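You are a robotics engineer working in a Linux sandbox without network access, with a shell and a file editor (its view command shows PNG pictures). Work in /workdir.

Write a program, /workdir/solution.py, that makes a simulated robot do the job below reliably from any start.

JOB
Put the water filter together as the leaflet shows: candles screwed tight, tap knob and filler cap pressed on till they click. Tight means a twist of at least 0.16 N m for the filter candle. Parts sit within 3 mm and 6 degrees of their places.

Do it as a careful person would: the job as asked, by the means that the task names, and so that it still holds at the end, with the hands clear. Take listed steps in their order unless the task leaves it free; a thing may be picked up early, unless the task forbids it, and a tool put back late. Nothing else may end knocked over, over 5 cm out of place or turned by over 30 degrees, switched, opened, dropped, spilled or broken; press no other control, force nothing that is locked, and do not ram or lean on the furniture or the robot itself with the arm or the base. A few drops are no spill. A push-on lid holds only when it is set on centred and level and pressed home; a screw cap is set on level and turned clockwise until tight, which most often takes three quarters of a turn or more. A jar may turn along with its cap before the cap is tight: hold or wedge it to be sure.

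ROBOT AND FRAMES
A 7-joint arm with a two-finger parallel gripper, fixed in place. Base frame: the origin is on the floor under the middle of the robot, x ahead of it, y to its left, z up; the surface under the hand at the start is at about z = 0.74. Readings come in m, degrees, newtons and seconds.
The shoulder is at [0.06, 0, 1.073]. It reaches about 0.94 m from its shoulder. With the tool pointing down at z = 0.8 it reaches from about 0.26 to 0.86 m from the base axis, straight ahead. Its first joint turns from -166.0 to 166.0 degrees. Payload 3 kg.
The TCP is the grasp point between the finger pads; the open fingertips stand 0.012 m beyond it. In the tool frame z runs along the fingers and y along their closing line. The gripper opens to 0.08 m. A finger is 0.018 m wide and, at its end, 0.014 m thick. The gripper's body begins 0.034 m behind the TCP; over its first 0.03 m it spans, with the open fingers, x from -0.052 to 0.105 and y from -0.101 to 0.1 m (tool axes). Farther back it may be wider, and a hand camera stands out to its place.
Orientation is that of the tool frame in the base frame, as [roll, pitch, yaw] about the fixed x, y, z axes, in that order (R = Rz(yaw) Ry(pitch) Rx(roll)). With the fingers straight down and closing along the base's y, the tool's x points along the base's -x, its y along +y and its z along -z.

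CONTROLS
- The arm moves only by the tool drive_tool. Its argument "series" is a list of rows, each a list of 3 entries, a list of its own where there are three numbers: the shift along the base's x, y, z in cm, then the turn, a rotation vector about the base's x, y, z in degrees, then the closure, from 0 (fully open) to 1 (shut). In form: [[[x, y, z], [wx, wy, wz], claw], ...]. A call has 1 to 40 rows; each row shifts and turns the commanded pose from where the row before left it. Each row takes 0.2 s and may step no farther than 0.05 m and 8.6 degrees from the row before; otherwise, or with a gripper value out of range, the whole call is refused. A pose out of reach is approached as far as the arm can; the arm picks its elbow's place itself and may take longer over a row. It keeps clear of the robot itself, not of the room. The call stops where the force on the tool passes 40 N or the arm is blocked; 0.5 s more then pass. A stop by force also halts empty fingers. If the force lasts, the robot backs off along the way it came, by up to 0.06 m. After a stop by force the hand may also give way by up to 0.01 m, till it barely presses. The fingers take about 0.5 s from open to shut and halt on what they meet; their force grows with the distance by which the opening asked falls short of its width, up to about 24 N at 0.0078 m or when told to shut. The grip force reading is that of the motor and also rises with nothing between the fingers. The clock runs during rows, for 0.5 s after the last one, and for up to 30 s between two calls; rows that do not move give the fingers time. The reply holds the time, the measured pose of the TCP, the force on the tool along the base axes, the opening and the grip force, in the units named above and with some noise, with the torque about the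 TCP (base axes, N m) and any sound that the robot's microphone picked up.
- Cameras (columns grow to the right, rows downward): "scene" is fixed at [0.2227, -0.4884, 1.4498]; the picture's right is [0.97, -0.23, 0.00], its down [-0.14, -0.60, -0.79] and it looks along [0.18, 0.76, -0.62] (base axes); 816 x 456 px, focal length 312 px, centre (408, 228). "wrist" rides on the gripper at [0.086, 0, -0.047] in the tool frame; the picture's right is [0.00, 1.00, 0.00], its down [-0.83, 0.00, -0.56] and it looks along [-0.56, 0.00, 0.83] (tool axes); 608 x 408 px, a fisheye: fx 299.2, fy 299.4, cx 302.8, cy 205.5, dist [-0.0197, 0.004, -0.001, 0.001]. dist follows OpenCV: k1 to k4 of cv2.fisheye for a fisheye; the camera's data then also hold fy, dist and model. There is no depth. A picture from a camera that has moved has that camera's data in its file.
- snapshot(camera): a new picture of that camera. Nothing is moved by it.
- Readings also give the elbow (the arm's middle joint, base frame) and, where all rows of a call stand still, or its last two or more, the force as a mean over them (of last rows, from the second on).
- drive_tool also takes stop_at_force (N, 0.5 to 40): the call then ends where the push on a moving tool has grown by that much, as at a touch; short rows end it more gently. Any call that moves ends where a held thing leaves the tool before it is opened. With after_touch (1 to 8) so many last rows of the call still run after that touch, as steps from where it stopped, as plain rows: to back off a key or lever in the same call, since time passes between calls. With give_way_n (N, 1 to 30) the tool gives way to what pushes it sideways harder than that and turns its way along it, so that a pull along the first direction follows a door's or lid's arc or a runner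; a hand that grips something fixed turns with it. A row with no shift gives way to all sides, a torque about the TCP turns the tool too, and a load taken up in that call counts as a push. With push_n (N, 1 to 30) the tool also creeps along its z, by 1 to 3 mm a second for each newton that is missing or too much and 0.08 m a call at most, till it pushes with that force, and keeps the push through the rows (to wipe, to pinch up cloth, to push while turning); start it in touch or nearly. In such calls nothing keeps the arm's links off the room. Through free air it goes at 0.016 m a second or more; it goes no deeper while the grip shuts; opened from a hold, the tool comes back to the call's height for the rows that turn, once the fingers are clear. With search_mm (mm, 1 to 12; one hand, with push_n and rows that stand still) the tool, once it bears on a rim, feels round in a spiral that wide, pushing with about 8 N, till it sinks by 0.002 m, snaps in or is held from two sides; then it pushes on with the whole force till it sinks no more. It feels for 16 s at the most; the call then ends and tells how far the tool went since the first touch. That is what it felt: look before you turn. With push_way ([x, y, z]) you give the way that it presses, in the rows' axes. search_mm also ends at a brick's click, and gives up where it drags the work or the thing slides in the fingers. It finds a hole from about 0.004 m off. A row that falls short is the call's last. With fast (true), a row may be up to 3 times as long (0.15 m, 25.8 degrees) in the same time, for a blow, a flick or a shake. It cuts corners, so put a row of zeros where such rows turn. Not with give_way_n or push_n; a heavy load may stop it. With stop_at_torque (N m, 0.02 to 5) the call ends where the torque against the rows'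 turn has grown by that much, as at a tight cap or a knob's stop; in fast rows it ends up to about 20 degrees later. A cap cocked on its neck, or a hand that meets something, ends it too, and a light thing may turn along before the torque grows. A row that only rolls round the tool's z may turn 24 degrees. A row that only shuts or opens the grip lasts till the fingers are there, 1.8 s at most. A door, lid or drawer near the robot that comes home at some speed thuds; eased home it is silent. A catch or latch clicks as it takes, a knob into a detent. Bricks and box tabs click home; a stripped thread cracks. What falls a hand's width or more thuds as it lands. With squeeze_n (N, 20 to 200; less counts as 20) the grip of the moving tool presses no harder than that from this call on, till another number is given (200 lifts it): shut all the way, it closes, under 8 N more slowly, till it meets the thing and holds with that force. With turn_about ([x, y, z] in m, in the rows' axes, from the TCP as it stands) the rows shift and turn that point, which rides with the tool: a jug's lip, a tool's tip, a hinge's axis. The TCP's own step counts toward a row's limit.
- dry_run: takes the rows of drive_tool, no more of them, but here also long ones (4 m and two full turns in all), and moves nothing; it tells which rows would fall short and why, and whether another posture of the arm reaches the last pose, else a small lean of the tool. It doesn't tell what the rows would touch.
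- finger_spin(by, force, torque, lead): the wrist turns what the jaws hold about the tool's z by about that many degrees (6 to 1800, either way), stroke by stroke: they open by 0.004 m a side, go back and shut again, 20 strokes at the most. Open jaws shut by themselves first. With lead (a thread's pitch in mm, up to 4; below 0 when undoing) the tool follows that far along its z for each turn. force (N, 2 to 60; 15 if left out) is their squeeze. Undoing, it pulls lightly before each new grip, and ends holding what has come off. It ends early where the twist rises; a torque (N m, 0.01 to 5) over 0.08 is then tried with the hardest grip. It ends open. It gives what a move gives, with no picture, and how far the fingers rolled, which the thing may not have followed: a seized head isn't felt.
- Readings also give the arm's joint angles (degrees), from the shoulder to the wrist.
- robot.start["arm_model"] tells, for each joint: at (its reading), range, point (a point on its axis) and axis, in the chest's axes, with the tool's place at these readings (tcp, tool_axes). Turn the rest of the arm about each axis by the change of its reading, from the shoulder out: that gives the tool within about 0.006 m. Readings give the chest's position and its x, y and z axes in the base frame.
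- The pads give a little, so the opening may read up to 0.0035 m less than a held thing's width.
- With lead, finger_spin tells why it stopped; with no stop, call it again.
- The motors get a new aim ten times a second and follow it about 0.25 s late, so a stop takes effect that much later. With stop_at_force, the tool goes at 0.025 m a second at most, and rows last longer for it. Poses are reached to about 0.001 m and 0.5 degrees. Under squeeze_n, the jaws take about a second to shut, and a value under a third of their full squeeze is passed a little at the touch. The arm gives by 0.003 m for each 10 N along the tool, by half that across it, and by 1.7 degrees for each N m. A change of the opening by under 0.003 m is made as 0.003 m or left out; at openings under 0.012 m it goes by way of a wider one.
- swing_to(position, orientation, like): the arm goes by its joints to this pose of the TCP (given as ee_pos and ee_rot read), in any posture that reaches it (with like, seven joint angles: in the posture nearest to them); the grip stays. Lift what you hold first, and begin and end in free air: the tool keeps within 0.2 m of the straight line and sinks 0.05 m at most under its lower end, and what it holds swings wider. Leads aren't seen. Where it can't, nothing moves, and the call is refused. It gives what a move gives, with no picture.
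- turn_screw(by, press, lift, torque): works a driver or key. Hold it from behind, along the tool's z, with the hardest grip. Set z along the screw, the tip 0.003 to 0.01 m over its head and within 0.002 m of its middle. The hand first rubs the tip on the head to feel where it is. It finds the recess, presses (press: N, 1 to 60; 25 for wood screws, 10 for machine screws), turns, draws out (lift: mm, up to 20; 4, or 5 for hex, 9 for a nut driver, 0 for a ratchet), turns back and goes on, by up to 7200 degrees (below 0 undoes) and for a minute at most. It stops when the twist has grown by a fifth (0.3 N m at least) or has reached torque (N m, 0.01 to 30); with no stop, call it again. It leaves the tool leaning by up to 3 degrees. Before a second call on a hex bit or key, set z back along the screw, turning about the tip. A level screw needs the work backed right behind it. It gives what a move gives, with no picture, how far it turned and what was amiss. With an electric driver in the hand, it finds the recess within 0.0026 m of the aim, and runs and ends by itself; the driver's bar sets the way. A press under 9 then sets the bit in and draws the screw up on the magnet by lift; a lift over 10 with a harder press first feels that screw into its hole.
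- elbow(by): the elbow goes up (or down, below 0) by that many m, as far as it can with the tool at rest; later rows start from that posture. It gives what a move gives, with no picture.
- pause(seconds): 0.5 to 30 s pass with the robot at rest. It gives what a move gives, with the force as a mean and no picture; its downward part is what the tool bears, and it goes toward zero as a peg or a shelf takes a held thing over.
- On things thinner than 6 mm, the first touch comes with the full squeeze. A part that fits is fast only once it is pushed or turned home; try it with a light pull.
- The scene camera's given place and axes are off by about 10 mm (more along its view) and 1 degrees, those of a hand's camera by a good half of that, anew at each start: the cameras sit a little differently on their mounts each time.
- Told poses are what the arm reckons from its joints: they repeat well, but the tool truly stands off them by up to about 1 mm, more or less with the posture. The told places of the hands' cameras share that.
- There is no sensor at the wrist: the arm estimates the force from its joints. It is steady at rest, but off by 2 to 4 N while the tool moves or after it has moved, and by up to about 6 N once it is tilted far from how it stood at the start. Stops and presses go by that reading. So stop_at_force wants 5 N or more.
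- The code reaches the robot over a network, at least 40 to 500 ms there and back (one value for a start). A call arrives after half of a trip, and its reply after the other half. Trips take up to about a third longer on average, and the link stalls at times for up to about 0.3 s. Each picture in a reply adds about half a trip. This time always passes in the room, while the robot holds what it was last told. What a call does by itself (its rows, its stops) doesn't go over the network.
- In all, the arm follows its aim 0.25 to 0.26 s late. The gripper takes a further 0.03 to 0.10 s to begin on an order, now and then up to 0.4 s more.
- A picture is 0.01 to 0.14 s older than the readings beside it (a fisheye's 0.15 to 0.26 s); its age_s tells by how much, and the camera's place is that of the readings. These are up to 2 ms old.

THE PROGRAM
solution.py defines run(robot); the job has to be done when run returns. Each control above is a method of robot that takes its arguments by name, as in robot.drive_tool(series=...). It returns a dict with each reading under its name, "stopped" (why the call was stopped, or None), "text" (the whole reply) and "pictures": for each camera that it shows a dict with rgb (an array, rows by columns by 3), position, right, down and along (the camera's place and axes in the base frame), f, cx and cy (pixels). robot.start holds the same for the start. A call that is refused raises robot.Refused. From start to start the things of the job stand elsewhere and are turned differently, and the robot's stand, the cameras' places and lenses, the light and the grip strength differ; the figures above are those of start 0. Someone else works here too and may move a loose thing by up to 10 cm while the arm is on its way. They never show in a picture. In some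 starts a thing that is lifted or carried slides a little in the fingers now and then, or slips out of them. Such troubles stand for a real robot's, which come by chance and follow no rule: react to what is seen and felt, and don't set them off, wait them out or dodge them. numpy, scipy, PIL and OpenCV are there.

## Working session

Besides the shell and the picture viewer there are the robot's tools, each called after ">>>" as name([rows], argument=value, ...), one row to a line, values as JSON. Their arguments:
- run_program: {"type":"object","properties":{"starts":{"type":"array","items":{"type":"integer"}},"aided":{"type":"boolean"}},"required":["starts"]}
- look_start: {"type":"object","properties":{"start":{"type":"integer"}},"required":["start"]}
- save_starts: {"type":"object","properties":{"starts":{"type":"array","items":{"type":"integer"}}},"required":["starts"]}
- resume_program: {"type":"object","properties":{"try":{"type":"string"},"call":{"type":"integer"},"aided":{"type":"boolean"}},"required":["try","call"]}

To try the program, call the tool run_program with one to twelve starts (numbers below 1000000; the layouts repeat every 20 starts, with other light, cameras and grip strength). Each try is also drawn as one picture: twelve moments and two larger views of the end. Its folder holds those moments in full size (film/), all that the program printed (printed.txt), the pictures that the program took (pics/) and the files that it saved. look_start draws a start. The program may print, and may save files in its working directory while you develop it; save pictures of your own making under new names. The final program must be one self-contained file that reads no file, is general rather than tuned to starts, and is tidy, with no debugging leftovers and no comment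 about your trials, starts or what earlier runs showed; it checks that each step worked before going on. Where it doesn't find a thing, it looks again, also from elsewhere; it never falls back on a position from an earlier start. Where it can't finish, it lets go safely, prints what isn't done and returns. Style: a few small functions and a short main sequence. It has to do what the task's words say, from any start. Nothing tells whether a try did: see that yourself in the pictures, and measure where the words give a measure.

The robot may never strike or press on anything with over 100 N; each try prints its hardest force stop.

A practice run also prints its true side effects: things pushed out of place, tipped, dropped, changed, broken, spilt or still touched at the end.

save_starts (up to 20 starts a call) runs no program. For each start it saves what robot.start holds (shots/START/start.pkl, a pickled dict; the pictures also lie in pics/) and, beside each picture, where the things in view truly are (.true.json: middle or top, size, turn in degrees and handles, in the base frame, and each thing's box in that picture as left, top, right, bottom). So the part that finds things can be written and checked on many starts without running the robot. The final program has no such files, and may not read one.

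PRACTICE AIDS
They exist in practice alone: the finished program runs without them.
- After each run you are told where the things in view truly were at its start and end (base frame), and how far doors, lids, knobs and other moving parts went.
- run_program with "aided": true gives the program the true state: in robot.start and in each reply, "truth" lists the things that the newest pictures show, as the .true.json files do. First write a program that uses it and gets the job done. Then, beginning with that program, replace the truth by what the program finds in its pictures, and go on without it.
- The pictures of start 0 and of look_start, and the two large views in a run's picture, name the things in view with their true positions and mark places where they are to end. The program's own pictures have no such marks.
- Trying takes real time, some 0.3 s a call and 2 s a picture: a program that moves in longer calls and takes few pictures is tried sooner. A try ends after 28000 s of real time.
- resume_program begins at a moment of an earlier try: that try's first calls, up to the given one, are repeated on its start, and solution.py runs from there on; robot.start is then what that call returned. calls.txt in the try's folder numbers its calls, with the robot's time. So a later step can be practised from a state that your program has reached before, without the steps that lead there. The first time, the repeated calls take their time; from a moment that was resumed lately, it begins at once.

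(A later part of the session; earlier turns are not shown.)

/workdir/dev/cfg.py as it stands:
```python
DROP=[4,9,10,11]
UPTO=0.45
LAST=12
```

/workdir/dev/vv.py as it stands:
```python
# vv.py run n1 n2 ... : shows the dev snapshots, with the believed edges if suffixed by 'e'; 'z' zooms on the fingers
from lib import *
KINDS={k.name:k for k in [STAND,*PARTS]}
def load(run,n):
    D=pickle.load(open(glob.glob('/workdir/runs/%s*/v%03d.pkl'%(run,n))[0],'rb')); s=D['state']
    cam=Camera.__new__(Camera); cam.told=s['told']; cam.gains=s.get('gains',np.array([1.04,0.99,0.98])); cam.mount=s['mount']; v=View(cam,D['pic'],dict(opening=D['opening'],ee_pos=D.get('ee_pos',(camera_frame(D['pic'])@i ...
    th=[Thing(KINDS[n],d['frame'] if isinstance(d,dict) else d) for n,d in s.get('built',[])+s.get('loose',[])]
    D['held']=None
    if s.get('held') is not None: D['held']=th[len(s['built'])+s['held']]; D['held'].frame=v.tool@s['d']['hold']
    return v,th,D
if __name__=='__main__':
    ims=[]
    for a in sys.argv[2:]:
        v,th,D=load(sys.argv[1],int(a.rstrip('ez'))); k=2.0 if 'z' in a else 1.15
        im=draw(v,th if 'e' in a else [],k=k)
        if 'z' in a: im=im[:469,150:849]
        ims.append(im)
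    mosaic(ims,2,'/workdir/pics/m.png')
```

```bash
cd /workdir; cat src/c_arm.py src/d_plan.py src/f_main.py
```

```text
# ---------------------------------------------------------------- the arm

SHOULDER = np.array([0.06, 0, 1.073])
STRETCH = 0.711
STROKE = 0.08


def facing(place, heading, lean=0):
    """A tool pose, fingers down, whose camera looks towards `heading`; `lean` tips the fingers that way."""
    return pose(place) @ spin(Z, heading) @ spin(Y, 180 - lean)


def wrist_turn(tool):
    """The tool's heading from straight outward, counted the way the last joint gets there."""
    return (bearing(-tool[:3, 0]) - bearing(tool[:3, 3] - SHOULDER) + 135) % 360 - 135


def wrist_frame(tool):
    """The wrist's frame with the elbow up: x runs to the tool's axis, y along the housing that stands out sideways."""
    frame, flange = tool @ spin(X, 180), tool[:3, 3] - 0.207 * tool[:3, 2]
    return pose(flange - tool[:3, 3]) @ frame @ spin(Z, bearing((flange - SHOULDER) @ frame[:3, :3])) @ shift(-88)


def stretch(tool):
    return norm(wrist_frame(tool)[:3, 3] - SHOULDER)


def wrist_bend(tool):
    """How far the fingers point below the line from the elbow to the wrist, with the elbow up."""
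    way = wrist_frame(tool)[:3, 3] - SHOULDER
    forearm = np.arcsin(unit(way)[2]) - np.arccos(min((way @ way + 0.0476) / (0.786 * norm(way)), 1))
    return np.degrees(forearm) - bearing([tool[:3, 2] @ unit(way * [1, 1, 0]), tool[2, 2]])


def reachable(tool):
    return stretch(tool) <= STRETCH and -90 < wrist_turn(tool) < 180 and wrist_bend(tool) > -14


def within_reach(tool, limit=STRETCH):
    while stretch(tool) > limit:
        tool = nudged(tool, 2 * MM * unit((SHOULDER - tool[:3, 3]) * [1, 1, 0]))
    return tool


def leg(start, goal, speed):
    """Poses from start to goal, eased at both ends, a row apart."""
    move = goal[:3, 3] - start[:3, 3]
    swing = (bearing(goal[:3, 3] - SHOULDER) - bearing(start[:3, 3] - SHOULDER) + 180) % 360 - 180
    swing += wrist_turn(goal) - wrist_turn(start)
    tip = turn_between(start @ spin(Z, -swing), goal)
    count = int(np.ceil(max(norm(move) / (0.2 * speed), (abs(swing) + norm(tip)) / 7.5, 0.01)))
    pace = np.minimum(np.minimum(np.arange(count + 2) + 1, np.arange(count + 2)[::-1] + 1), 2.0) if count > 1 else np.ones(1)
    shares = np.cumsum(pace) / pace.sum()
    return [nudged(start @ spin(Z, -swing * s), move * s, tip * s) for s in shares]


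class Arm:
    """Keeps the commanded pose and the latest readings, and turns poses into rows."""

    def __init__(self, robot):
        self.robot, self.reading, self.closure = robot, robot.start, 0.0
        self.aim, self.clicked, self.bumps = self.tool, False, 0

    @property
    def tool(self):
        frame = pose(self.reading["ee_pos"])
        frame[:3, :3] = Rotation.from_euler("xyz", self.reading["ee_rot"], degrees=True).as_matrix()
        return frame

    @property
    def opening(self):
        return self.reading["opening"]

    @property
    def holds(self):
        """Whether something keeps the fingers wider than they were told to be."""
        return self.opening > STROKE * (1 - self.closure) + 0.5 * MM and "left the tool" not in str(self.reading.get("stopped"))

    def follow(self, poses, **options):
        """Drives through the poses; tells why it was stopped, or None."""
        for first in range(0, len(poses), 40):
            chain = [self.aim, *poses[first:first + 40]]
            series = [[((b - a)[:3, 3] * 100).tolist(), turn_between(a, b).tolist(), self.closure]
                      for a, b in zip(chain, chain[1:])]
            self.reading = self.robot.drive_tool(series=series, **options)
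            self.aim = chain[-1]
            self.clicked |= bool(re.search("snap|click", str(self.reading.get("heard"))))
            self.bumps += bool(re.search("limit|blocked", str(self.reading["stopped"])))
            if "out of reach" in self.reading["text"]:
                self.aim = self.tool
                return "out of reach"
            if self.reading["stopped"]:
                way = unit((chain[-1] - chain[0])[:3, 3])
                aim = nudged(chain[-1], way * (way @ (self.tool - chain[-1])[:3, 3]))
                self.aim = aim if norm((aim - self.tool)[:3]) < 0.02 and norm((aim - self.tool)[:3, 3]) < 3 * MM else self.tool
                break
        return self.reading["stopped"]

    def move(self, *goals, speed=0.2, **options):
        poses = [within_reach(step, STRETCH + 5 * MM) for a, b in zip([self.aim, *goals], goals) for step in leg(a, b, speed)]
        return self.follow(poses + poses[-1:] * 2, **options)

    def rise(self, height, speed=0.1):
        return self.move(within_reach(nudged(self.aim, Z * height)), speed=speed)

    def creep(self, goal, force=6, share=1.0, lift=0.0):
        """Goes slowly, by the way of `lift` above it, a share of the way from the measured pose to the goal; stops at a touch."""
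        aim = nudged(self.aim, share * (goal - self.tool)[:3, 3], share * turn_between(self.tool, goal))
        return self.move(nudged(aim, Z * lift), aim, speed=0.025, stop_at_force=force)

    def lower(self, goal, force=6, **way):
        """Creeps to the goal, and once more after a stop well short of it: the joints' friction can feel like a touch."""
        stopped = self.creep(goal, force, **way)
        return self.creep(goal, force) if stopped and norm((goal - self.tool)[:3, 3]) > 5 * MM else stopped

    def align(self, goal, tolerance):
        """Comes down to the goal, and again from just above while the joints' friction leaves it off; tells if it got near."""
        stopped = self.lower(goal)
        for _ in range(6):
            if stopped or norm((goal - self.tool)[:3, 3] * [1, 1, 0.6]) < tolerance:
                break
            stopped = self.lower(goal, share=0.7, lift=0.008)
        return norm((goal - self.tool)[:3, 3]) < 2.5 * MM

    def jaws(self, opening):
        self.closure = 1 - min(opening / STROKE, 1)
        for _ in range(3):
            if not self.follow([self.aim] * 3):
                break

    def take(self, reading):
        self.reading = reading
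        self.aim = self.tool

    def cross(self, *goals):
        """Moves through free air; an elbow that has drifted sideways on the way is then swung back up, a little higher."""
        stopped = self.move(*goals)
        joints, above = self.reading["joint angles"], within_reach(nudged(goals[-1], Z * 0.06))
        if abs(joints[2]) > 27 and not stopped:
            like = [bearing(above[:3, 3] - SHOULDER), 20, 0, joints[3], 0, joints[5], -wrist_turn(above)]
            angles = Rotation.from_matrix(above[:3, :3]).as_euler("xyz", degrees=True)
            with contextlib.suppress(self.robot.Refused):
                self.take(self.robot.swing_to(position=above[:3, 3].tolist(), orientation=angles.tolist(), like=like))
                self.move(goals[-1])


# ---------------------------------------------------------------- the leaflet's steps, and how each part is held

class Grip:
    """A way to hold a part, by where the fingertips go (mm, in `frame` on the part) and the width between them.
    With `roll` the hand comes in leaning sideways, for reach, and the part tips to follow as the fingers shut."""

    def __init__(self, tip, heading, lean, roll, spare, width, squeeze, cost, frame):
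        self.tool = frame @ facing(np.array(tip) * MM, heading, lean) @ shift(z=-12)
        self.entry = nudged(self.tool, turn=X * roll)
        self.width, self.squeeze, self.opening = width * MM, squeeze * MM, min((width + 2 * spare) * MM, STROKE)
        self.lean, self.cost = lean, cost + (abs(lean) + roll) / 10 + 4 / spare


def grips(tips, width, headings=range(0, 360, 10), leans=(0, -8, 8, -16, 16, 24, 32), rolls=(0,), spares=(10, 5),
          squeeze=0, cost=0, frame=np.eye(4)):
    return [Grip(*choice, width, squeeze, cost, frame) for choice in itertools.product(tips, headings, leans, rolls, spares)]


def round_grips(height, width, squeeze=0):
    """Grips on an upright round part. Leaning fingers reach a little past it, so that their lower corners touch nothing."""
    choices = grips([(0, 0, height)], width, leans=(0, -8, 8, -16, 16, 24, 32, 36), squeeze=squeeze)
    for grip in choices:
        grip.entry = grip.tool = grip.tool @ shift(-13 * np.sin(np.radians(grip.lean)))
    return choices


GRIPS = {
    DISH: grips([(x, y, 7) for x in (-38.6, 38.6) for y in (-6, -9)], 2.4, [90], (6, 9, 12), spares=[6], cost=1)
    + grips([(0, 0, 4)], 56, (0, 180)),
    GRID: grips([(0, y, 14) for y in (-6, -9, -12)], 72, (90, 270), (0, 3, 6, 9, 12), spares=[4]) + grips([(0, 0, 8)], 48, (0, 180)),
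    LOWER: grips([(0, -46.6, 72)], 3, (0, 180), (0, -8, 8), spares=[12]),
    UPPER: grips([(0, -46.6, 50)], 3, (0, 180), (0, -8, 8, -16), (0, 6, 12, 18, 24), [14])
    + grips([(0, -46.6, 56)], 3, (0, 180), (16, -24, -32), (0, 12, 18, 24), [14], cost=4),
    KNOB: round_grips(8, 25), CARTRIDGE: round_grips(61, 15), WASHER: round_grips(5, 31.2, squeeze=28.5),
    CANDLE: round_grips(61, 24.6), COVER: round_grips(35, 56), SIEVE: round_grips(23, 56), CAP: round_grips(16, 21)}
ASLANT = (33, 147, 213, 327)  # the headings that leave the fingers room to open inside the upper tank
LEANS = {kind: 32 for kind in GRIPS} | {WASHER: 0, CANDLE: 0, KNOB: 16, CAP: 16}
WAISTS = {CARTRIDGE: (38, 44), CANDLE: (40, 38), WASHER: (4, 31.2), KNOB: (8, 25), SIEVE: (22, 56), CAP: (9, 56)}  # height, width
RIGHTING_LEANS = range(-50, 41, 10)


def fallen_grips(thing):
    """Grips across the waist of a round part that has fallen over, a candle's also by its ends, or across an oblong one."""
    if not thing.kind.period:
        height, width = WAISTS[thing.kind]
        level = inv(thing.frame) @ pose(carry(thing.frame, Z * height * MM), Z * bearing(thing.frame[:3, 2]))
        choices = grips([(0, 0, -3)], width, leans=RIGHTING_LEANS, squeeze=GRIPS[thing.kind][0].squeeze / MM, frame=level)
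        ends = grips([(-3, 0, -3)], 74, (90, 270), RIGHTING_LEANS, spares=[3], frame=level) if thing.kind is CANDLE else []
        return [grip for grip in choices if abs(grip.tool[2, 1]) < 0.15] + ends
    choices = []
    for across, width in zip(thing.frame[:3, :2].T, 2 * thing.kind.box[1] / MM):
        if width < 74 and abs(across[2]) < 0.5:
            level = pose(thing.middle, Z * (bearing(across) - 90)) @ spin(X, np.degrees(np.arcsin(across[2])))
            choices += grips([(0, 0, 2)], width, (0, 180), RIGHTING_LEANS, frame=inv(thing.frame) @ level)
    return choices


class Step:
    """A part, the part that takes it, and where it rests there before any pressing or screwing.
    It engages `depth` mm above that seat and is let go `drop` mm above it."""

    def __init__(self, kind, base, seat, depth, drop=0):
        self.kind, self.base, self.seat = kind, base, seat
        self.rim, self.drop = (depth - drop) * MM, drop * MM


STEPS = [Step(DISH, STAND, shift(0, -97.2, 7), 6, 3.5), Step(GRID, DISH, shift(z=3.5), 11),
         Step(LOWER, STAND, shift(z=84), 8), Step(KNOB, LOWER, shift(0, -97, 40.2), 8, 0.3),
         Step(CARTRIDGE, LOWER, shift(z=3.7), 10), Step(UPPER, LOWER, shift(z=88), 12),
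         *(Step(WASHER, UPPER, shift(x, 0, 4), 22.5, 23.5) for x in STUDS),
         *(Step(CANDLE, UPPER, shift(x, 0, 16.8), 7.5) for x in STUDS),
         Step(COVER, UPPER, shift(z=68.5), 8), Step(SIEVE, COVER, shift(z=24), 20), Step(CAP, SIEVE, shift(z=25.5), 6.5)]
THREAD = 4.8 * MM


# ---------------------------------------------------------------- room for the hand

HAND_ENDS = np.array([(0, -104, -48), (0, 104, -48), (108, 0, -48), (-52, 0, -48),
                      (0, -50, -280), (0, 50, -280), (50, 0, -280), (-50, 0, -280)]) * MM
WRIST_BALLS = np.array([(shift(88) @ spin(Z, swing) @ shift(-88, y))[:3, 3] for swing in (-16, 6) for y in (0, 40, 80)])
SIGHT_LINE = np.linspace((86, 0, -47), (36, 0, -8), 12) * MM
BODY = hand_boxes(0)[4:]


class Room:
    """The things near the hand's way, and the outline of the area that's known to hold nothing else."""

    def __init__(self, things, outline, *frames):
        points, places = np.vstack([thing.cloud() for thing in things]), np.array(frames)[:, :3, 3]
        near = (points > places.min(0) - [0.25, 0.25, 0.1]).all(1) & (points < places.max(0) + [0.25, 0.25, 1]).all(1)
        self.points, self.outline, self.floor = points[near], outline, things[0].place[2]

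    def clearance(self, tool, boxes):
        """The gap, up to 30 mm, between the things or the bench and the wrist or these boxes of the tool frame."""
        balls = carry(wrist_frame(tool), WRIST_BALLS)
        gap = cdist(self.points[self.points[:, 2] > balls[:, 2].min() - 0.086], balls).min(initial=0.086) - 0.056
        gap = min(gap, balls[:, 2].min() - 0.056 - self.floor, carry(tool, HAND_ENDS)[:, 2].min() - self.floor)
        local = carry(inv(tool), self.points)
        local = local[((local > boxes.min((0, 1)) - gap) & (local < boxes.max((0, 1)) + gap)).all(1)]
        for low, high in boxes:
            gap = beyond(local - (low + high) / 2, (high - low) / 2).min(initial=gap) if gap > 0 else gap
        return gap

    def cost(self, tool, boxes):
        """How awkward this pose of the hand is; infinite where it can't be taken."""
        if not reachable(tool) or tool[2, 3] + (boxes * tool[2, :3]).min(1).sum(1).min() < self.floor - 2 * MM:
            return np.inf
        gap = self.clearance(tool, boxes)
        if gap < 2 * MM:
            return np.inf
        outside = max(-cv2.pointPolygonTest(self.outline, corner[:2].tolist(), True) for corner in carry(tool, HAND_ENDS))
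        blind = cdist(self.points, carry(tool, SIGHT_LINE)).min(initial=1) < 5 * MM
        return 12 * MM / gap + 3 * blind + (max(outside, 0) / 0.04) ** 2 + ((wrist_turn(tool) - 45) / 150) ** 2

    def best_release(self, kind, tool, seat):
        """The least awkward pose that brings a part to the seat, if `tool` is the hand's pose on it; and its cost."""
        headings = np.array(ASLANT if kind is WASHER else range(0, 360, 10))
        tools = [seat @ spin(Z, yaw) @ tool for yaw in ([0] if kind.period or tilt(seat) > 3 else headings - bearing(-tool[:3, 0]))]
        costs = [self.cost(nudged(tool, Z * 0.002), BODY) for tool in tools]
        return tools[np.argmin(costs)], min(costs)


class Bench:
    """The parts that are built in and those that are still loose."""

    def __init__(self, built, loose):
        self.built, self.loose = built, loose
        points = np.vstack([thing.cloud() for thing in self.things])
        self.area = cv2.convexHull(np.float32(points[:, :2]))
        self.outline = cv2.convexHull(np.float32(np.vstack([points, SHOULDER])[:, :2]))

    @property
    def things(self):
        return self.built + self.loose

    def base(self, step):
        return next(thing for thing in self.built if thing.kind is step.base)

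    def seat(self, step):
        return self.base(step).frame @ step.seat

    def sits(self, thing, step):
        """Whether the thing is in the step's seat. A washer may hang askew on its stud: its candle will press it level."""
        off = inv(self.seat(step)) @ thing.frame
        level = abs(off[2, 3]) < 3 * MM and tilt(off) < 4
        return thing.kind is step.kind and norm(off[:2, 3]) < 5 * MM and (level or step.kind is WASHER)

    def build_in(self, thing, step):
        off = inv(self.seat(step)) @ thing.frame
        if tilt(off) < 4:
            thing.frame = self.seat(step) @ pose(np.clip(off[:3, 3], -MM, MM) * [1, 1, 0], Z * bearing(off[:3, 0]))
        self.loose.remove(thing)
        self.built.append(thing)

    def next_step(self, steps):
        """The leaflet's next step; of the candles, one whose washer hangs askew goes first."""
        alike = [step for step in steps if step.kind is steps[0].kind]
        askew = [thing.place for thing in self.built if tilt(thing.frame) > 4]
        return max(alike, key=lambda step: any(norm(self.seat(step)[:3, 3] - place) < 0.02 for place in askew))

    def move_filter(self, frame):
        change = frame @ inv(self.built[0].frame)
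        for thing in self.built:
            thing.frame = change @ thing.frame

    def room(self, absent, *frames):
        return Room([thing for thing in self.things if thing not in absent], self.outline, *frames)

    def best_grip(self, thing, seat, lean=90, absent=(), limit=20):
        """The least awkward grip that can be taken where the thing is and let go at the seat, with its cost."""
        here, there = self.room([thing, *absent], thing.frame), self.room([thing, *absent], seat)
        best, least, releases = None, limit, {}
        choices = [grip for grip in GRIPS[thing.kind] if abs(grip.lean) <= lean and not thing.fallen]
        for grip in sorted(choices, key=lambda grip: grip.cost):
            key = grip if thing.kind.period else grip.lean
            if key not in releases and grip.cost < least:
                releases[key] = there.best_release(thing.kind, grip.tool, seat)[1]
            if grip.cost + releases.get(key, np.inf) < least:
                cost = grip.cost + releases[key] + here.cost(thing.frame @ grip.entry, hand_boxes(grip.opening))
                if cost < least:
                    best, least = grip, cost
        return best, least

    def free_spot(self, thing, shun):
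        """A frame on the bench, within easy reach and away from the place `shun`, with the most room for the thing."""
        stand, (*half, height) = self.built[0].frame, thing.kind.box[1]
        points = carry(inv(stand), np.vstack([other.cloud()[::5] for other in self.things if other is not thing]))
        berth = 0.4 * np.maximum(points[:, 2], height)

        def openness(spot):
            place, gaps = carry(stand, spot), beyond(points[:, :2] - spot[:2], half)
            margins = [gaps.min() - 0.01, cv2.pointPolygonTest(self.area, place[:2].tolist(), True) - half[1] + 0.01,
                       norm((place - shun)[:2]) - 0.11, 0.74 - norm((place - SHOULDER)[:2]),
                       beyond(spot[:2] + [0, 0.135], np.add(half, [0.145, 0.08])) if height > 0.045 else 1]
            return (gaps - berth).min() if min(margins) > 0 else -np.inf

        def clears_filter(spot):
            wrist = carry(inv(stand) @ wrist_frame(facing(carry(stand, spot), 0)), WRIST_BALLS)
            return LEANS[thing.kind] or beyond(wrist[:, :2], np.array(TANK) * MM).min() > 0.078
        spots = (np.array([x, y, 0]) * MM for x in range(-300, 450, 15) for y in range(-240, 150, 15))
        spot = next(filter(clears_filter, sorted(spots, key=openness, reverse=True)))
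        return stand @ pose(spot) if openness(spot) > -np.inf else thing.frame

    def shut_in(self, step):
        """The loose parts that would be hard to get at beside the filter, once this step has made it taller."""
        filter_then = [*self.built, Thing(step.kind, self.seat(step))]
        for thing in self.loose if step.kind in (LOWER, UPPER) else []:
            room, lean = Room(filter_then, self.outline, thing.frame), LEANS[thing.kind] if step.kind is UPPER else 90
            tools = (thing.frame @ grip.entry for grip in GRIPS[thing.kind] if abs(grip.lean) <= lean)
            if thing.kind is not step.kind and not any(reachable(tool) and room.clearance(tool, BODY) > 8 * MM for tool in tools):
                yield thing

    def righting(self, thing, spot):
        """The grip, and the frame at the spot, that leave a fallen part nearest to upright, or else handy for the next turn."""
        here, there = self.room([thing], thing.frame), self.room([thing], spot)
        outward = unit((spot[:3, 3] - SHOULDER) * [1, 1, 0])
        aslant = carry(spin(Z, 40), outward) * bool(thing.kind.period)
        best, least = (None, spot), np.inf
        for grip in fallen_grips(thing):
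            taking = grip.cost / 2 + here.cost(thing.frame @ grip.tool, hand_boxes(grip.opening))
            for heading, lean in itertools.product(range(0, 360, 20), RIGHTING_LEANS) if taking < 12 else []:
                frame = facing(spot[:3, 3], heading, lean) @ inv(grip.tool)
                cost = taking + abs(lean) / 20 + tilt(frame) / 4 + 3 * (frame[:3, 2] @ outward + abs(frame[:3, 0] @ aslant))
                if cost < least and min(abs(tilt(frame) - tip) for tip in (0, 10, 18, *LIES[thing.kind])) <= 5:
                    frame = rested(thing.kind, frame, spot[:3, 3])
                    cost += there.cost(frame @ grip.tool, BODY)
                    if cost < least:
                        best, least = (grip, frame), cost
        return best

    def tipping_way(self, tank):
        """The poses in which the open fingers hook under the top of a lying tank's rim and carry it up and over."""
        out, room = unit(tank.frame[:3, 2] * [1, 1, 0]), self.room([tank], tank.frame)
        foot, rim = tank.place - 0.048 * Z, 0.076 * out + 0.096 * Z
        arc = [foot + rim + 0.02 * out, *(foot + carry(spin(np.cross(out, Z), angle), rim) for angle in range(0, 46, 5))]
        for lean, side in itertools.product((30, 15, 0), (1, -1)):
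            way = [facing(place, bearing(-side * out), side * lean) @ shift(side * 10.5, 0, 6) for place in arc]
            if max(room.cost(tool, hand_boxes(STROKE)) for tool in way) < 10:
                return way
        raise Trouble(f"the hand has no room to stand the {tank.kind.name} up")

    def clearing_move(self, thing, seat):
        """Thing, grip and spot for setting the thing aside, or else the neighbour that most bars it from the seat."""
        near = sorted(self.loose, key=lambda other: norm(other.place - thing.place))[1:5]
        for other in [thing, *sorted(near, key=lambda other: self.best_grip(thing, seat, absent=[other])[1])[:2]]:
            spot = self.free_spot(other, thing.place)
            if spot is not other.frame and (other is thing or not other.aside):
                grip, spot = self.righting(other, spot) if other.fallen else (self.best_grip(other, spot, limit=8)[0], spot)
                if grip:
                    return other, grip, spot

    def next_move(self, step):
        """The thing to take next, the grip, and a spot to set it aside on (None where it goes to its seat)."""
        seat = nudged(self.seat(step), Z * step.drop)
        wanted = [(thing, *self.best_grip(thing, seat, LEANS[step.kind])) for thing in self.loose if thing.kind is step.kind]
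        thing, grip, cost = min(wanted, key=lambda choice: choice[2])
        awkward = [other for other in self.loose if other.fallen] + [other for other in self.shut_in(step) if not other.aside]
        for other in awkward + ([thing] if cost > (19 if thing.aside else 9.5) else []):
            move = self.clearing_move(other, seat if other is thing else self.free_spot(other, other.place))
            if move:
                return move
        if not grip:
            raise Trouble(f"the hand has no room to take the {step.kind.name}")
        return thing, grip, None


def withdraw(job):
    """Puts back what the hand still holds, and takes the hand clear."""
    if job.held and job.arm.holds:
        job.arm.rise(0.04, 0.03)
        set_down(job, job.taken_from)
    if job.bench:
        job.arm.rise(0.05)
        job.visit(job.home)


def run(robot):
    job, steps = Job(robot), list(STEPS)
    try:
        survey(job)
        while steps:
            step = job.bench.next_step(steps)
            assemble(job, step)
            steps.remove(step)
        print("The water filter is put together.")
    except (Trouble, Mishap, robot.Refused) as trouble:
        print(f"Stopped: {trouble}. Not fitted: {', '.join(step.kind.name for step in steps)}.")
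    withdraw(job)
```

```bash
cd /workdir; cat src/a_shapes.py; cat build.sh; cat dev/t_conf.py
```

```text
"""Assembles the water filter in the leaflet's order, guided by the wrist camera and by touch."""
import contextlib
import itertools
import re

import cv2
import numpy as np
from numpy.linalg import inv, norm
from scipy.linalg import block_diag
from scipy.spatial.distance import cdist
from scipy.spatial.transform import Rotation

MM = 0.001
X, Y, Z = np.eye(3)


class Trouble(Exception):
    """A step that can't be finished."""


# ---------------------------------------------------------------- frames

def pose(place=(0, 0, 0), turn=(0, 0, 0)):
    """A 4x4 frame from a place and a rotation vector in degrees."""
    frame = np.eye(4)
    frame[:3, :3] = Rotation.from_rotvec(np.array(turn, float), degrees=True).as_matrix()
    frame[:3, 3] = place
    return frame


def shift(x=0, y=0, z=0):
    """A shift given in mm."""
    return pose(np.array([x, y, z]) * MM)


def spin(axis, degrees):
    return pose(turn=axis * degrees)


def nudged(frame, move=(0, 0, 0), turn=(0, 0, 0)):
    """The frame shifted, and turned about its own origin, along the base's axes."""
    result = pose(turn=turn) @ frame
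    result[:3, 3] = frame[:3, 3] + move
    return result


def carry(frame, points):
    """Points of a frame, or of each of many frames, in the base's axes."""
    return points @ frame[..., :3, :3].swapaxes(-1, -2) + (frame[:3, 3] if frame.ndim == 2 else frame[:, None, :3, 3])


def unit(vectors):
    return vectors / (norm(vectors, axis=-1, keepdims=True) + 1e-12)


def turn_between(a, b):
    return Rotation.from_matrix(b[:3, :3] @ a[:3, :3].T).as_rotvec(degrees=True)


def bearing(vector):
    return np.degrees(np.arctan2(vector[1], vector[0]))


def tilt(frame):
    return np.degrees(np.arccos(np.clip(frame[2, 2], -1, 1)))


def ramp(value, low, high):
    return np.clip((value - low) / (high - low), 0, 1)


# ---------------------------------------------------------------- shapes of the parts

def beyond(points, core):
    """Signed distance of points from a box of half sizes `core`."""
    d = np.abs(points) - core
    return norm(np.maximum(d, 0), axis=-1) + np.minimum(d.max(-1), 0)


class Shell:
    """A profile of (r, z) corners in mm, swept round a rectangle of half sizes `core`."""
    CELL = 0.25 * MM

    def __init__(self, profile, core=(0, 0), frame=np.eye(4), clear=False):
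        self.profile, self.core = np.array(profile) * MM, np.array(core) * MM
        self.frame, self.clear = frame, clear
        self.origin = self.profile.min(0) - MM
        cells = np.int32((self.profile - self.origin) / self.CELL)
        self.section = cv2.fillPoly(np.zeros(cells.max(0)[::-1] + 5, np.uint8), [cells], 1)
        wide = self.core + self.profile[:, 0].max()
        self.box = np.array([[*-wide, self.profile[:, 1].min()], [*wide, self.profile[:, 1].max()]])
        self.edges = self.sample_edges()

    def outline(self, r):
        """Points round the outline at offset r, and their outward directions."""
        points, outs = [], []
        arc = max(round(r * np.pi / 2 / (3 * MM)), 0 if self.core.any() else 5)
        for k, sign in enumerate(([1, 1], [-1, 1], [-1, -1], [1, -1])):
            corner = (self.core + min(r, 0)) * sign
            angles = (k + (np.arange(arc) + 0.5) / max(arc, 1)) * np.pi / 2
            count = round(2 * abs(corner[k % 2]) / (3 * MM))
            along = np.outer((np.arange(count) + 0.5) / max(count, 1), -2 * corner * np.eye(2)[k % 2])
            out = np.r_[np.c_[np.cos(angles), np.sin(angles)], np.tile(sign * np.eye(2)[1 - k % 2], (count, 1))]
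            points.append(corner + np.r_[np.zeros((arc, 2)), along] + max(r, 0) * out)
            outs.append(out)
        return np.vstack(points), np.vstack(outs)

    def sample_edges(self):
        """For each sample of a crease or possible contour: point, tangent and both face normals."""
        def lifted(out, rz):
            return np.c_[out * rz[0], np.full(len(out), rz[1])]
        ends = np.roll(self.profile, -1, 0)
        steps = unit(ends - self.profile)
        normals = np.c_[steps[:, 1], -steps[:, 0]]
        rows = []
        for k, (start, end) in enumerate(zip(self.profile, ends)):
            if start[0] > 0.2 * MM - self.core.min():
                points, out = self.outline(start[0])
                rows.append([lifted(points, (1, start[1])), lifted(out[:, ::-1] * [-1, 1], (1, 0)),
                             lifted(out, normals[k - 1]), lifted(out, normals[k])])
            count = round(abs(end[1] - start[1]) / (3 * MM))
            if normals[k, 0] > 0.5 and min(start[0], end[0]) >= 0:
                angles = np.radians(np.arange(5, 360, 10))
                out, left, right = (np.c_[np.cos(angles + d), np.sin(angles + d)] for d in np.radians([0, -5, 5]))
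                for share in (np.arange(count) + 0.5) / max(count, 1):
                    rows.append([lifted(out, start + share * (end - start)) + lifted(self.core * np.sign(out), (1, 0)),
                                 lifted(out, steps[k]), lifted(left, normals[k]), lifted(right, normals[k])])
        edges = np.concatenate([np.stack(row, 1) for row in rows]) @ self.frame[:3, :3].T
        edges[:, 0] += self.frame[:3, 3]
        return edges

    def skin(self):
        """Points all over the surface."""
        rounds = [np.linspace(start, end, int(norm(end - start) / (8 * MM)) + 1, endpoint=False)
                  for start, end in zip(self.profile, np.roll(self.profile, -1, 0))]
        outlines = [(self.outline(r)[0], z) for r, z in np.vstack(rounds)]
        return carry(self.frame, np.vstack([np.c_[points, np.full(len(points), z)] for points, z in outlines]))

    def hides(self, points, eye):
        """Which of the points (in the part's frame) this shell hides from the eye."""
        points, eye = carry(inv(self.frame), points), carry(inv(self.frame), eye)
        rays, enter, leave = crossing(self.box, points, eye)
        hidden = leave > enter
        if hidden.any():
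            enter, leave = enter[hidden, None], leave[hidden, None]
            depth = enter + (leave - enter) * np.linspace(0, 1, int((leave - enter).max() / (1.5 * MM)) + 3)
            path = points[hidden, None] + rays[hidden, None] * depth[..., None]
            cells = (np.stack([beyond(path[..., :2], self.core), path[..., 2]], -1) - self.origin) / self.CELL
            cells = np.clip(cells.astype(int), 0, np.array(self.section.shape[::-1]) - 1)
            hidden[hidden] = self.section[cells[..., 1], cells[..., 0]].any(1)
        return hidden


def crossing(box, points, eye):
    """The rays from the points to just before the eye, and where along them they enter and leave the box."""
    rays, lengths = unit(eye - points) + 1e-9, norm(eye - points, axis=1) - 12 * MM
    depths = (box[:, None] - points) / rays
    return rays, np.maximum(depths.min(0).max(1), 0.5 * MM), np.minimum(depths.max(0).min(1), lengths)


class Kind:
    """A sort of part: its shells, and the face (z, inner r, outer r, colour) by which it's first noticed."""

    def __init__(self, name, face, shells, period=0):
        self.name, self.shells, self.period = name, shells, period
        self.face, self.colour = np.array(face[:3]) * MM, face[3]
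        self.edges = np.concatenate([shell.edges for shell in shells])
        self.cloud = np.vstack([shell.skin() for shell in shells])
        self.box = np.array([self.cloud.min(0), self.cloud.max(0)])


def ring(inner, outer, low, high):
    return [(inner, low), (outer, low), (outer, high), (inner, high)]


TANK = (90, 40)
STUDS = (-60, 0, 60)
STAND = Kind("stand", (91, -6, 3, "white"), [
    Shell([(-55, 4), (2.8, 4), (2.8, 90.7), (-6.1, 90.7), (-6.1, 83.5), (-55, 83.5)], (105, 55)),
    Shell([(-36, 4), (2.9, 4), (2.9, 12.8), (-6.3, 12.8), (-6.3, 7), (-36, 7)], (47, 35.3), shift(y=-97.2))], 360)
DISH = Kind("drip dish", (14, -10, 6.4, "blue"), [
    Shell([(-21.4, 0), (4, 0), (6.4, 3), (6.4, 14), (4, 14), (4, 4), (2, 2), (-21.4, 2)], (33.4, 21.4))], 180)
GRID = Kind("drip grid", (19, -10, 4.6, "grey"), [
    Shell([(-19.5, 0), (4.6, 0), (4.6, 19), (1.6, 19), (1.6, 18.9), (-19.5, 18.9)], (31.5, 19.5))], 180)
BARS = Kind("drip grid's bars", (19, -10, 4.6, "grey"), [
    Shell(ring(1.6, 4.6, 0, 19), (31.5, 19.5)),
    *(Shell(ring(-1.8, 0, 16, 19), (1.8, 21), shift(8.7 * bar)) for bar in range(-3, 4))], 180)
LOWER = Kind("lower tank", (100, 5, 8, "white"), [
    Shell(ring(4.8, 8.2, 92, 100), TANK),
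    Shell([(-40, 0), (7.2, 0), (8, 92), (5, 92), (4.2, 3), (-40, 3)], TANK, clear=True),
    Shell(ring(24.9, 27, 3, 13)),
    Shell([(0, 5), (6.3, 5), (11, 16), (11, 38), (3.9, 38), (3.9, 46), (3.2, 47.5), (0, 47.5)], frame=shift(y=-97)),
    Shell([(0, 0), (12.8, 0), (12.8, 4.3), (8, 4.3), (8, 40), (0, 40)], frame=shift(0, -48, 25) @ spin(X, 90))], 360)
UPPER = Kind("upper tank", (76, 5, 8, "blue"), [
    Shell(ring(5.1, 8.1, 16.2, 76), TANK),
    Shell([(-40, 0), (4.2, 0), (4.2, 12), (10.7, 12), (10.7, 16.2), (1.4, 16.2), (1.4, 3), (-40, 3)], TANK),
    *(Shell([(0, 3), (6, 3), (6, 21.5), (4.8, 23.5), (0, 23.5)], frame=shift(x)) for x in STUDS)], 180)
COVER = Kind("cover", (32, -12, 0, "white"), [
    Shell([(-43.8, 11), (0, 11), (0, 32), (-43.8, 32)], (93.8, 43.8)),
    Shell([(0, 0), (4, 0), (4, 8), (10.3, 8), (10.3, 11), (0, 11)], TANK),
    Shell(ring(24.4, 28, 32, 44.2))], 180)
CARTRIDGE = Kind("mineral cartridge", (52, 10, 22, "white"), [
    Shell([(0, 0), (20.5, 0), (22, 2), (22, 52), (18, 56), (7, 56), (8, 74), (6, 77), (0, 77)])])
CANDLE = Kind("filter candle", (74, 0, 12, "blue"), [
    Shell([(0, 12), (6.5, 12), (6.5, 0), (19.6, 0), (19.6, 14), (19, 14), (19, 54), (16, 58), (12.3, 58), (12.3, 74), (0, 74)])])
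WASHER = Kind("sealing washer", (8, 6.6, 15.6, "red"), [Shell(ring(6.6, 15.6, 0, 8))])
KNOB = Kind("tap knob", (18, 0, 12, "blue"), [Shell([(0, 9), (4, 9), (4, 0), (12.6, 0), (12.6, 16.3), (11, 18), (0, 18)])])
SIEVE = Kind("filler sieve", (31, 24, 28, "green"), [
    Shell([(0, 0), (20.4, 0), (23.7, 20.2), (28, 20.2), (28, 31.1), (24, 31.1), (24, 23.2), (20.4, 23.2), (18.2, 3.5), (0, 3.5)])])
CAP = Kind("filler cap", (10, 15, 28, "blue"), [
    Shell([(0, 0), (22, 0), (23.7, 8), (28, 8), (28, 10.2), (9, 13.2), (11, 27.1), (9, 29.2), (0, 29.2)])])
PARTS = [UPPER, LOWER, COVER, DISH, SIEVE, CAP, GRID, CARTRIDGE, *[CANDLE] * 3, *[WASHER] * 3, KNOB]
LIES = {CARTRIDGE: [90], CANDLE: [90], WASHER: [30, 50, 70, 90], KNOB: [90, 100, 180],
        SIEVE: [70, 85, 100, 180], CAP: [45, 60, 135, 180], DISH: [90, 180], GRID: [90, 180]}  # tilts at which a part may lie


def rested(kind, frame, place):
    """The frame shifted so that the part rests at the place's height, with its middle over it."""
    return nudged(frame, place - np.r_[carry(frame, kind.box.mean(0))[:2], carry(frame, kind.cloud)[:, 2].min()])


def hand_boxes(opening):
    """The hand as boxes (lowest and highest corner) in the tool frame: four for the fingers, then the body."""
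    w = opening / MM / 2
    boxes = [[(-10.5, w, -10), (10.5, w + 15.5, 12)], [(-10.5, -w - 15.5, -10), (10.5, -w, 12)],
             [(-10.5, w + 3, -40), (10.5, w + 26.5, -10)], [(-10.5, -w - 26.5, -40), (10.5, -w - 3, -10)],
             [(-21, -101, -50), (21, 101, -34)], [(-31, -104, -130), (31, 104, -48)],
             [(-52, -19, -90), (-31, 19, -47)], [(74, -15, -90), (108, 15, -48)],
             [(31, -8, -110), (80, 8, -68)], [(-50, -50, -280), (50, 50, -105)]]
    return np.array(boxes) * MM


class Thing:
    """One part and where it's believed to be."""

    def __init__(self, kind, frame):
        self.kind, self.frame, self.aside = kind, frame, False

    @property
    def place(self):
        return self.frame[:3, 3]

    @property
    def middle(self):
        return carry(self.frame, self.kind.box.mean(0))

    @property
    def fallen(self):
        return self.kind in LIES and tilt(self.frame) > 20

    def cloud(self):
        return carry(self.frame, self.kind.cloud)
#!/bin/bash
# ./build.sh        final program;   ./build.sh dev "cfg lines"   with the development harness
cd /workdir
if [ "$1" = dev ]; then cat src/*.py dev/debug.py > solution.py; echo -e "$2" > dev/cfg.py
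else cat src/*.py | grep -v '^ *note(' > solution.py; fi
python3 -m py_compile solution.py; rm -rf __pycache__
import re,glob,sys,numpy as np,collections
R=collections.defaultdict(list)
for f in sorted(sum([glob.glob('/workdir/runs/%s*/log.txt'%a) for a in sys.argv[1:]],[])):
    n=0
    for l in open(f):
        if l[0]=='#': n=int(l.split()[0][1:])
        m=re.match(r'\s+\. (confirm rival \S+|joint) (\w+) m(\S+) S \[(.*?)\].* H \[(.*?)\] err \[(.*?)\]',l)
        if m:
            H=np.array(m[5].split(),float); e=np.array(m[6].split(),float)
            near=H[2]<{'cover':70,'candle':95,'cartridge':95,'tank':100}.get(m[2],55)
            R[m[2],'joint' if m[1]=='joint' else 'near' if near else 'above'].append((np.hypot(*e[:2]),f.split('/')[-2],n,H.round(0)))
for k,v in sorted(R.items()):
    e=np.array([x[0] for x in v]); print(k,len(e),'med %.1f p90 %.1f max %.1f'%(np.median(e),np.percentile(e,90),e.max()),[(x[1][:3]+x[1][9:],x[2],round(float(x[0]),1)) for x in sorted(v,key=lambda x:-x[0])[:4] if x[0]>2.8])
```

```bash
cd /workdir; ls runs | cut -c1-3 | uniq -c | tail -15; python3 dev/t_conf.py 044 045 046 047 048 049 050 051 | cut -c1-220; cat dev/debug.py | head -120
```

```text
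      1 037
      1 038
     12 039
      8 040
      6 041
      6 042
     12 043
      3 044
     12 045
     12 046
      1 047
     10 048
      1 049
      1 050
     10 051
('candle', 'above') 268 med 0.7 p90 1.4 max 74.8 [('0512014', 340, 74.8), ('0451020', 256, 73.7), ('0451018', 188, 61.0)]
('candle', 'joint') 257 med 0.7 p90 1.3 max 2.6 []
('candle', 'near') 289 med 0.7 p90 1.4 max 99.5 [('0451000', 271, 99.5), ('0451018', 415, 64.4), ('0451017', 128, 52.4), ('0451018', 224, 12.0)]
('cap', 'above') 42 med 0.8 p90 1.2 max 58.3 [('0451015', 324, 58.3)]
('cap', 'joint') 34 med 0.6 p90 1.2 max 1.6 []
('cap', 'near') 34 med 0.8 p90 1.4 max 1.8 []
('cartridge', 'above') 65 med 0.6 p90 1.1 max 48.0 [('0512008', 108, 48.0)]
('cartridge', 'joint') 66 med 0.6 p90 1.2 max 1.8 []
('cartridge', 'near') 70 med 0.7 p90 1.3 max 1.8 []
('cover', 'above') 65 med 0.8 p90 1.2 max 11.8 [('0502001', 461, 11.8)]
('cover', 'joint') 50 med 0.8 p90 1.3 max 2.1 []
('cover', 'near') 59 med 0.9 p90 7.4 max 86.8 [('0451028', 294, 86.8), ('0451019', 104, 8.8), ('0451019', 72, 8.4), ('0451019', 102, 8.0)]
('dish', 'above') 49 med 0.7 p90 1.3 max 3.3 [('0441000', 23, 3.3)]
('dish', 'joint') 55 med 0.9 p90 1.7 max 2.3 []
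('dish', 'near') 60 med 1.2 p90 2.1 max 33.5 [('0482003', 26, 33.5), ('0451012', 25, 3.5), ('0461021', 30, 2.9)]
('grid', 'above') 55 med 0.7 p90 1.3 max 2.1 []
('grid', 'joint') 53 med 0.7 p90 1.4 max 2.5 []
('grid', 'near') 54 med 1.0 p90 2.0 max 55.5 [('0441000', 49, 55.5)]
('knob', 'above') 48 med 0.8 p90 1.4 max 2.2 []
('knob', 'joint') 47 med 0.8 p90 1.4 max 2.2 []
('knob', 'near') 48 med 0.9 p90 1.4 max 90.9 [('0482005', 97, 90.9)]
('sieve', 'above') 39 med 0.6 p90 1.2 max 1.4 []
('sieve', 'joint') 33 med 0.7 p90 1.1 max 1.4 []
('sieve', 'near') 33 med 0.7 p90 1.2 max 1.5 []
('tank', 'above') 128 med 0.7 p90 1.2 max 80.3 [('0482002', 58, 80.3), ('0482001', 262, 35.5)]
('tank', 'joint') 124 med 0.7 p90 1.2 max 1.9 []
('tank', 'near') 130 med 0.7 p90 1.4 max 13.6 [('0441000', 162, 13.6), ('0441000', 151, 11.5), ('0482001', 184, 8.0), ('0482001', 188, 7.5)]
('washer', 'above') 155 med 0.7 p90 1.3 max 2.3 []
('washer', 'joint') 140 med 0.8 p90 1.2 max 2.4 []
('washer', 'near') 143 med 0.9 p90 1.6 max 92.2 [('0512015', 201, 92.2), ('0441003', 153, 68.0), ('0461022', 145, 2.9)]


# ======== development only
import pickle, os, time, re
CFG = {}
exec(open('/workdir/dev/cfg.py').read(), CFG)
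KINDS = {k.name: k for k in [STAND, *PARTS]}
TN = {'filter stand': STAND, 'drip dish': DISH, 'drip grid': GRID, 'clear lower tank': LOWER, 'mineral cartridge': CARTRIDGE, 'blue upper tank': UPPER, 'red sealing washer': WASHER, 'filter cover': COVER, 'green filler sieve': SIEVE, 'blue tap knob': KNOB, 'filter candle': CANDLE, 'blue filler cap': CAP}
LOG = []; DEV = dict(n=0, truth=[], job=None, views=[])
def log(*a):
    LOG.append(' '.join(str(x) for x in a)); open('log.txt', 'a').write(LOG[-1] + '\n')
def note(tag, thing, m):
    if thing is None: return log('   .', tag)
    job = DEV['job']; S = job.site if job.site is not None else np.eye(4)
    L = inv(S) @ thing.frame; H = inv(job.arm.tool) @ thing.frame; e = ''
    c = [t for t in DEV['truth'] if TN.get(t['name']) is thing.kind]
    if c:
        mid = carry(thing.frame, (thing.kind.cloud.min(0) + thing.kind.cloud.max(0)) / 2)
        t = min(c, key=lambda t: norm(t['centre'] - mid)); e = 'err %s tilt %s' % (((mid - t['centre']) / MM).round(1), t['tilt'])
    log('   .', tag, thing.kind.name.split()[-1], 'm%.2f' % m, 'S', (L[:3, 3] / MM).round(1), 'up', np.degrees(L[:2, 2]).round(1), 'yaw %.1f' % bearing(L[:3, 0]), 'H', (H[:3, 3] / MM).round(1), e)
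def watch(job, r):
    if not r.get('truth') or not job.held: DEV['inhand'] = None; return
    tool = job.arm.tool; mid = carry(tool @ job.hold, job.held.kind.box.mean(0))
    c = [t for t in r['truth'] if TN.get(t['name']) is job.held.kind]
    if not c: return log('   . TRUE held thing not in truth')
    t = min(c, key=lambda t: norm(t['centre'] - mid)); now = carry(inv(tool), np.array(t['centre'])) / MM
    if DEV.get('inhand') is not None and norm(now - DEV['inhand']) > 2: log('   . TRUE SLIDE', t['name'], (now - DEV['inhand']).round(1), 'tilt', t['tilt'], 'at', np.round(t['centre'], 3))
    DEV['inhand'] = now
class Spy:
    def __init__(self, robot): self._r = robot; self.start = robot.start; self.Refused = robot.Refused
    def __getattr__(self, name):
        def call(**k):
            job = DEV['job']
            if name == 'drive_tool' and job and job.held and DEV.get('k') in CFG.get('DROP', []) and DEV.get('k') not in DEV.setdefault('dropped', []) and len(k['series']) > (14 if DEV['k'] > 1 else 7) and len(k) == 1 and job.held.kind is STEPS[DEV['k']].kind:
                DEV['dropped'].append(DEV['k']); rng = np.random.default_rng(int(job.arm.reading['t'] * 1000)); n = int(rng.integers(3 if DEV['k'] > 1 else 2, CFG.get('UPTO', 0.62) * len(k['series'])))
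                wide = max(0, 1 - (job.arm.opening + 0.012) / STROKE); rows = k['series'][:n] + [[a, b, wide] for a, b, _ in k['series'][n:n + 4]]
                self._r.drive_tool(series=rows); DEV['n'] += 2
                r = dict(self._r.drive_tool(series=[[[0, 0, 0], [0, 0, 0], k['series'][0][2]]] * 4)); r['stopped'] = 'the held thing left the tool'; log('#%d' % DEV['n'], 'TEST DROP', job.held.kind.name, r['ee_pos']); return r
            r = getattr(self._r, name)(**k); DEV['n'] += 1
            if r.get('truth'): DEV['truth'] = r['truth']
            if name == 'snapshot':
                job = DEV['job']; p = r['pictures'][k['camera']]; DEV['v'] = DEV.get('v', 0) + 1
                pickle.dump(dict(pic=p, opening=job.arm.opening, ee_pos=job.arm.reading['ee_pos'], truth=r.get('truth'), state=dump(job)), open('v%03d.pkl' % DEV['n'], 'wb'))
                log('#%d' % DEV['n'], 'snapshot'); watch(job, r); return r
            o = {a: b for a, b in k.items() if a not in ('series', 'position', 'orientation', 'like')}
            extra = [l for l in r['text'].split('\n') if not re.match(r'(t|ee_pos|ee_rot|ft_force|wrist_torque|opening|finger_force|joint angles|elbow|chest|joints allow|truth)', l) and l.strip()]
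            miss = ''
            if name == 'drive_tool' and 'ee_pos' in r:
                miss = 'rows %d' % len(k['series'])
            log('#%d' % DEV['n'], name, o, miss, *(['t%.0f' % r['t'], 'p', r['ee_pos'], 'F', r['ft_force'], 'T', r['wrist_torque'], 'o%.1f' % (r['opening'] * 1000), 'q', np.round(r['joint angles']).astype(int)] if 'ee_pos' in r else []), re.sub(r'mean force: [^]]*]|; the commanded pose now[^|]*|[^|]*stops so far[^|]*', '', '|'.join(extra)).replace('the force on the tool changed by as much as was asked', 'FORCE')[:600])
            return r
        return call
def dump(job):
    d = {k: v for k, v in vars(job).items() if k not in ('robot', 'arm', 'camera', 'bench', 'held')}
    s = dict(d=d, gains=job.camera.gains, told=job.camera.told, mount=job.camera.mount, aim=job.arm.aim, closure=job.arm.closure, n=DEV['n'], S=DEV.get('S'))
    if job.bench:
        B = job.bench; pk = lambda L: [(t.kind.name, {k: v for k, v in vars(t).items() if k != 'kind'}) for t in L]
        s.update(built=pk(B.built), loose=pk(B.loose), B={k: v for k, v in vars(B).items() if k not in ('built', 'loose')}, held=B.loose.index(job.held) if job.held in B.loose else None)
    return s
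def unpack(L):
    out = []
    for n, d in L:
        t = Thing(KINDS[n], None); vars(t).update(d if isinstance(d, dict) else dict(frame=d)); out.append(t)
    return out
def restore(robot, s):
    job = Job.__new__(Job); job.robot = robot; job.arm = Arm.__new__(Arm); job.arm.robot = robot; job.arm.reading = robot.start; job.arm.aim = s['aim']; job.arm.closure = s['closure']; job.arm.clicked = False; job.arm.bumps = 0
    job.camera = Camera.__new__(Camera); job.camera.told = s['told']; job.camera.gains = s.get('gains', np.array([1.04, 0.99, 0.98])); job.camera.mount = s['mount']; vars(job).update(s['d'])
    job.bench = Bench(unpack(s['built']), unpack(s['loose'])); vars(job.bench).update(s.get('B', {})); job.held = None if s['held'] is None else job.bench.loose[s['held']]
    DEV['n'] = s['n']; DEV['S'] = s['S']
    return job
def checkpoint(job, k):
    job.arm.follow([job.arm.aim]); pickle.dump(dump(job), open('state%d.pkl' % k, 'wb')); log('=== checkpoint', k, 'call', DEV['n'], 'cpu %.0f' % time.process_time())
def run(robot):
    import traceback
    np.set_printoptions(suppress=True, linewidth=200); robot = Spy(robot)
    try:
        if CFG.get('RESUME'):
            R = CFG['RESUME']; first = R[1]
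            job = DEV['job'] = restore(robot, pickle.load(open('/workdir/runs/%s/state%d.pkl' % R, 'rb')) if len(R) == 2 else pickle.load(open('/workdir/runs/%s/v%03d.pkl' % (R[0], R[2]), 'rb'))['state'])
            if job.held and not job.arm.holds: job.held.frame = job.taken_from; job.held = None
        else:
            job = DEV['job'] = Job(robot); survey(job); first = 0
            d = inv(job.camera.told) @ job.camera.mount; log('mount', (d[:3, 3] / MM).round(2), turn_between(np.eye(4), d).round(2), 'z %.4f' % job.bench.built[0].place[2])
        if CFG.get('TEST'):
            return exec(open(CFG['TEST']).read(), globals() | dict(job=job, robot=robot, arm=job.arm))
        steps = list(STEPS[first:]); exec(CFG.get('PRE', ''), globals() | dict(job=job, steps=steps))
        for k in range(len(STEPS) - len(steps), CFG.get('LAST', len(STEPS))):
            checkpoint(job, k); DEV['k'] = k; step = job.bench.next_step(steps); steps.remove(step)
            try: assemble(job, step)
            except Trouble as e:
                if k not in CFG.get('DROP', []) or k == 13: raise
                log('FAILED step', k, e); print('SKIPPED', k, e); job.arm.rise(0.05)
        checkpoint(job, k + 1); print('DONE')
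    except Exception as e:
        log('FAILED', traceback.format_exc()); print('FAILED', repr(e))
    withdraw(job)
```

```bash
cd /workdir; cat dev/t_base2.py | head -60; nproc
```

```text
from vv import *
import re
from multiprocessing import Pool
def fit_base(base, view, things, spans):
    edges = view.edges_of(base, things)
    fit([base], [view], things, STEADY)
    for span in spans if len(edges) > 40 else []:
        firm = base.frame
        if settle(base, [view], things, span) < 0.35 or gain(view, edges, firm, base.frame) < 0.15:
            base.frame = firm
def old(base, view, things, _):
    before = base.frame
    if uncovered(base, view, things) < 0.5 or settle(base, [view], things) < 0.35:
        base.frame = before
        fit([base], [view], things, STEADY)
def one(run):
    name=run.split('/')[-1]; k=None; seq=[]
    for l in open(run+'/log.txt'):
        m=re.match(r'=== checkpoint (\d+)',l)
        if m:k=int(m[1])
        m=re.match(r'#(\d+) snapshot',l)
        if m:n=int(m[1])
        if k and 6<=k<=12 and ('. base' in l or '. seated' in l):
            seq.append((k,'base' in l,n))
            if k==12: break
    if len(seq)<10 or seq[-1][0]!=12: return
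    L=[(k,b,load(name,n)) for k,b,n in seq]; out=[]
    for f,spans,seated in (old,0,0),(fit_base,(1.5,6),0),(fit_base,(1.5,6),1):
        fr=None; E=[]
        for k,b,(v,th,D) in L:
            if not b and not seated: continue
            base=[t for t in th if t.kind is UPPER][0]; keep=base.frame
            if fr is not None: base.frame=fr
            f(base,v,th,spans); fr=base.frame; m=match(base,[v],th)
            if b: E.append(np.r_[(err(base,truth_things(D['truth']))-(err(D['held'],truth_things(D['truth'])) if 0 else 0))[[0,1,3]],m])
            base.frame=keep
        out.append(np.array(E))
    return name,out
with Pool(8) as p: R=[r for r in p.map(one,sorted(sum((glob.glob('/workdir/runs/%s_*'%r) for r in sys.argv[1:]),[]))) if r]
for name,out in R: print(name[-4:],*['| %s max %.1f'%(o[-1].round(1),np.nanmax(norm(o[:,:2],axis=1))) for o in out])
for i in range(3):
    A=np.vstack([o[i][:-1] for _,o in R]); C=np.array([o[i][-1] for _,o in R]); print(i,'others rms',np.sqrt(np.nanmean(A[:,:3]**2,0)).round(2),'m',A[:,3].mean().round(3),'cover rms',np.sqrt(np.nanmean(C[:,:3]**2,0)).round(2),'m',C[:,3].mean().round(3))
2
```

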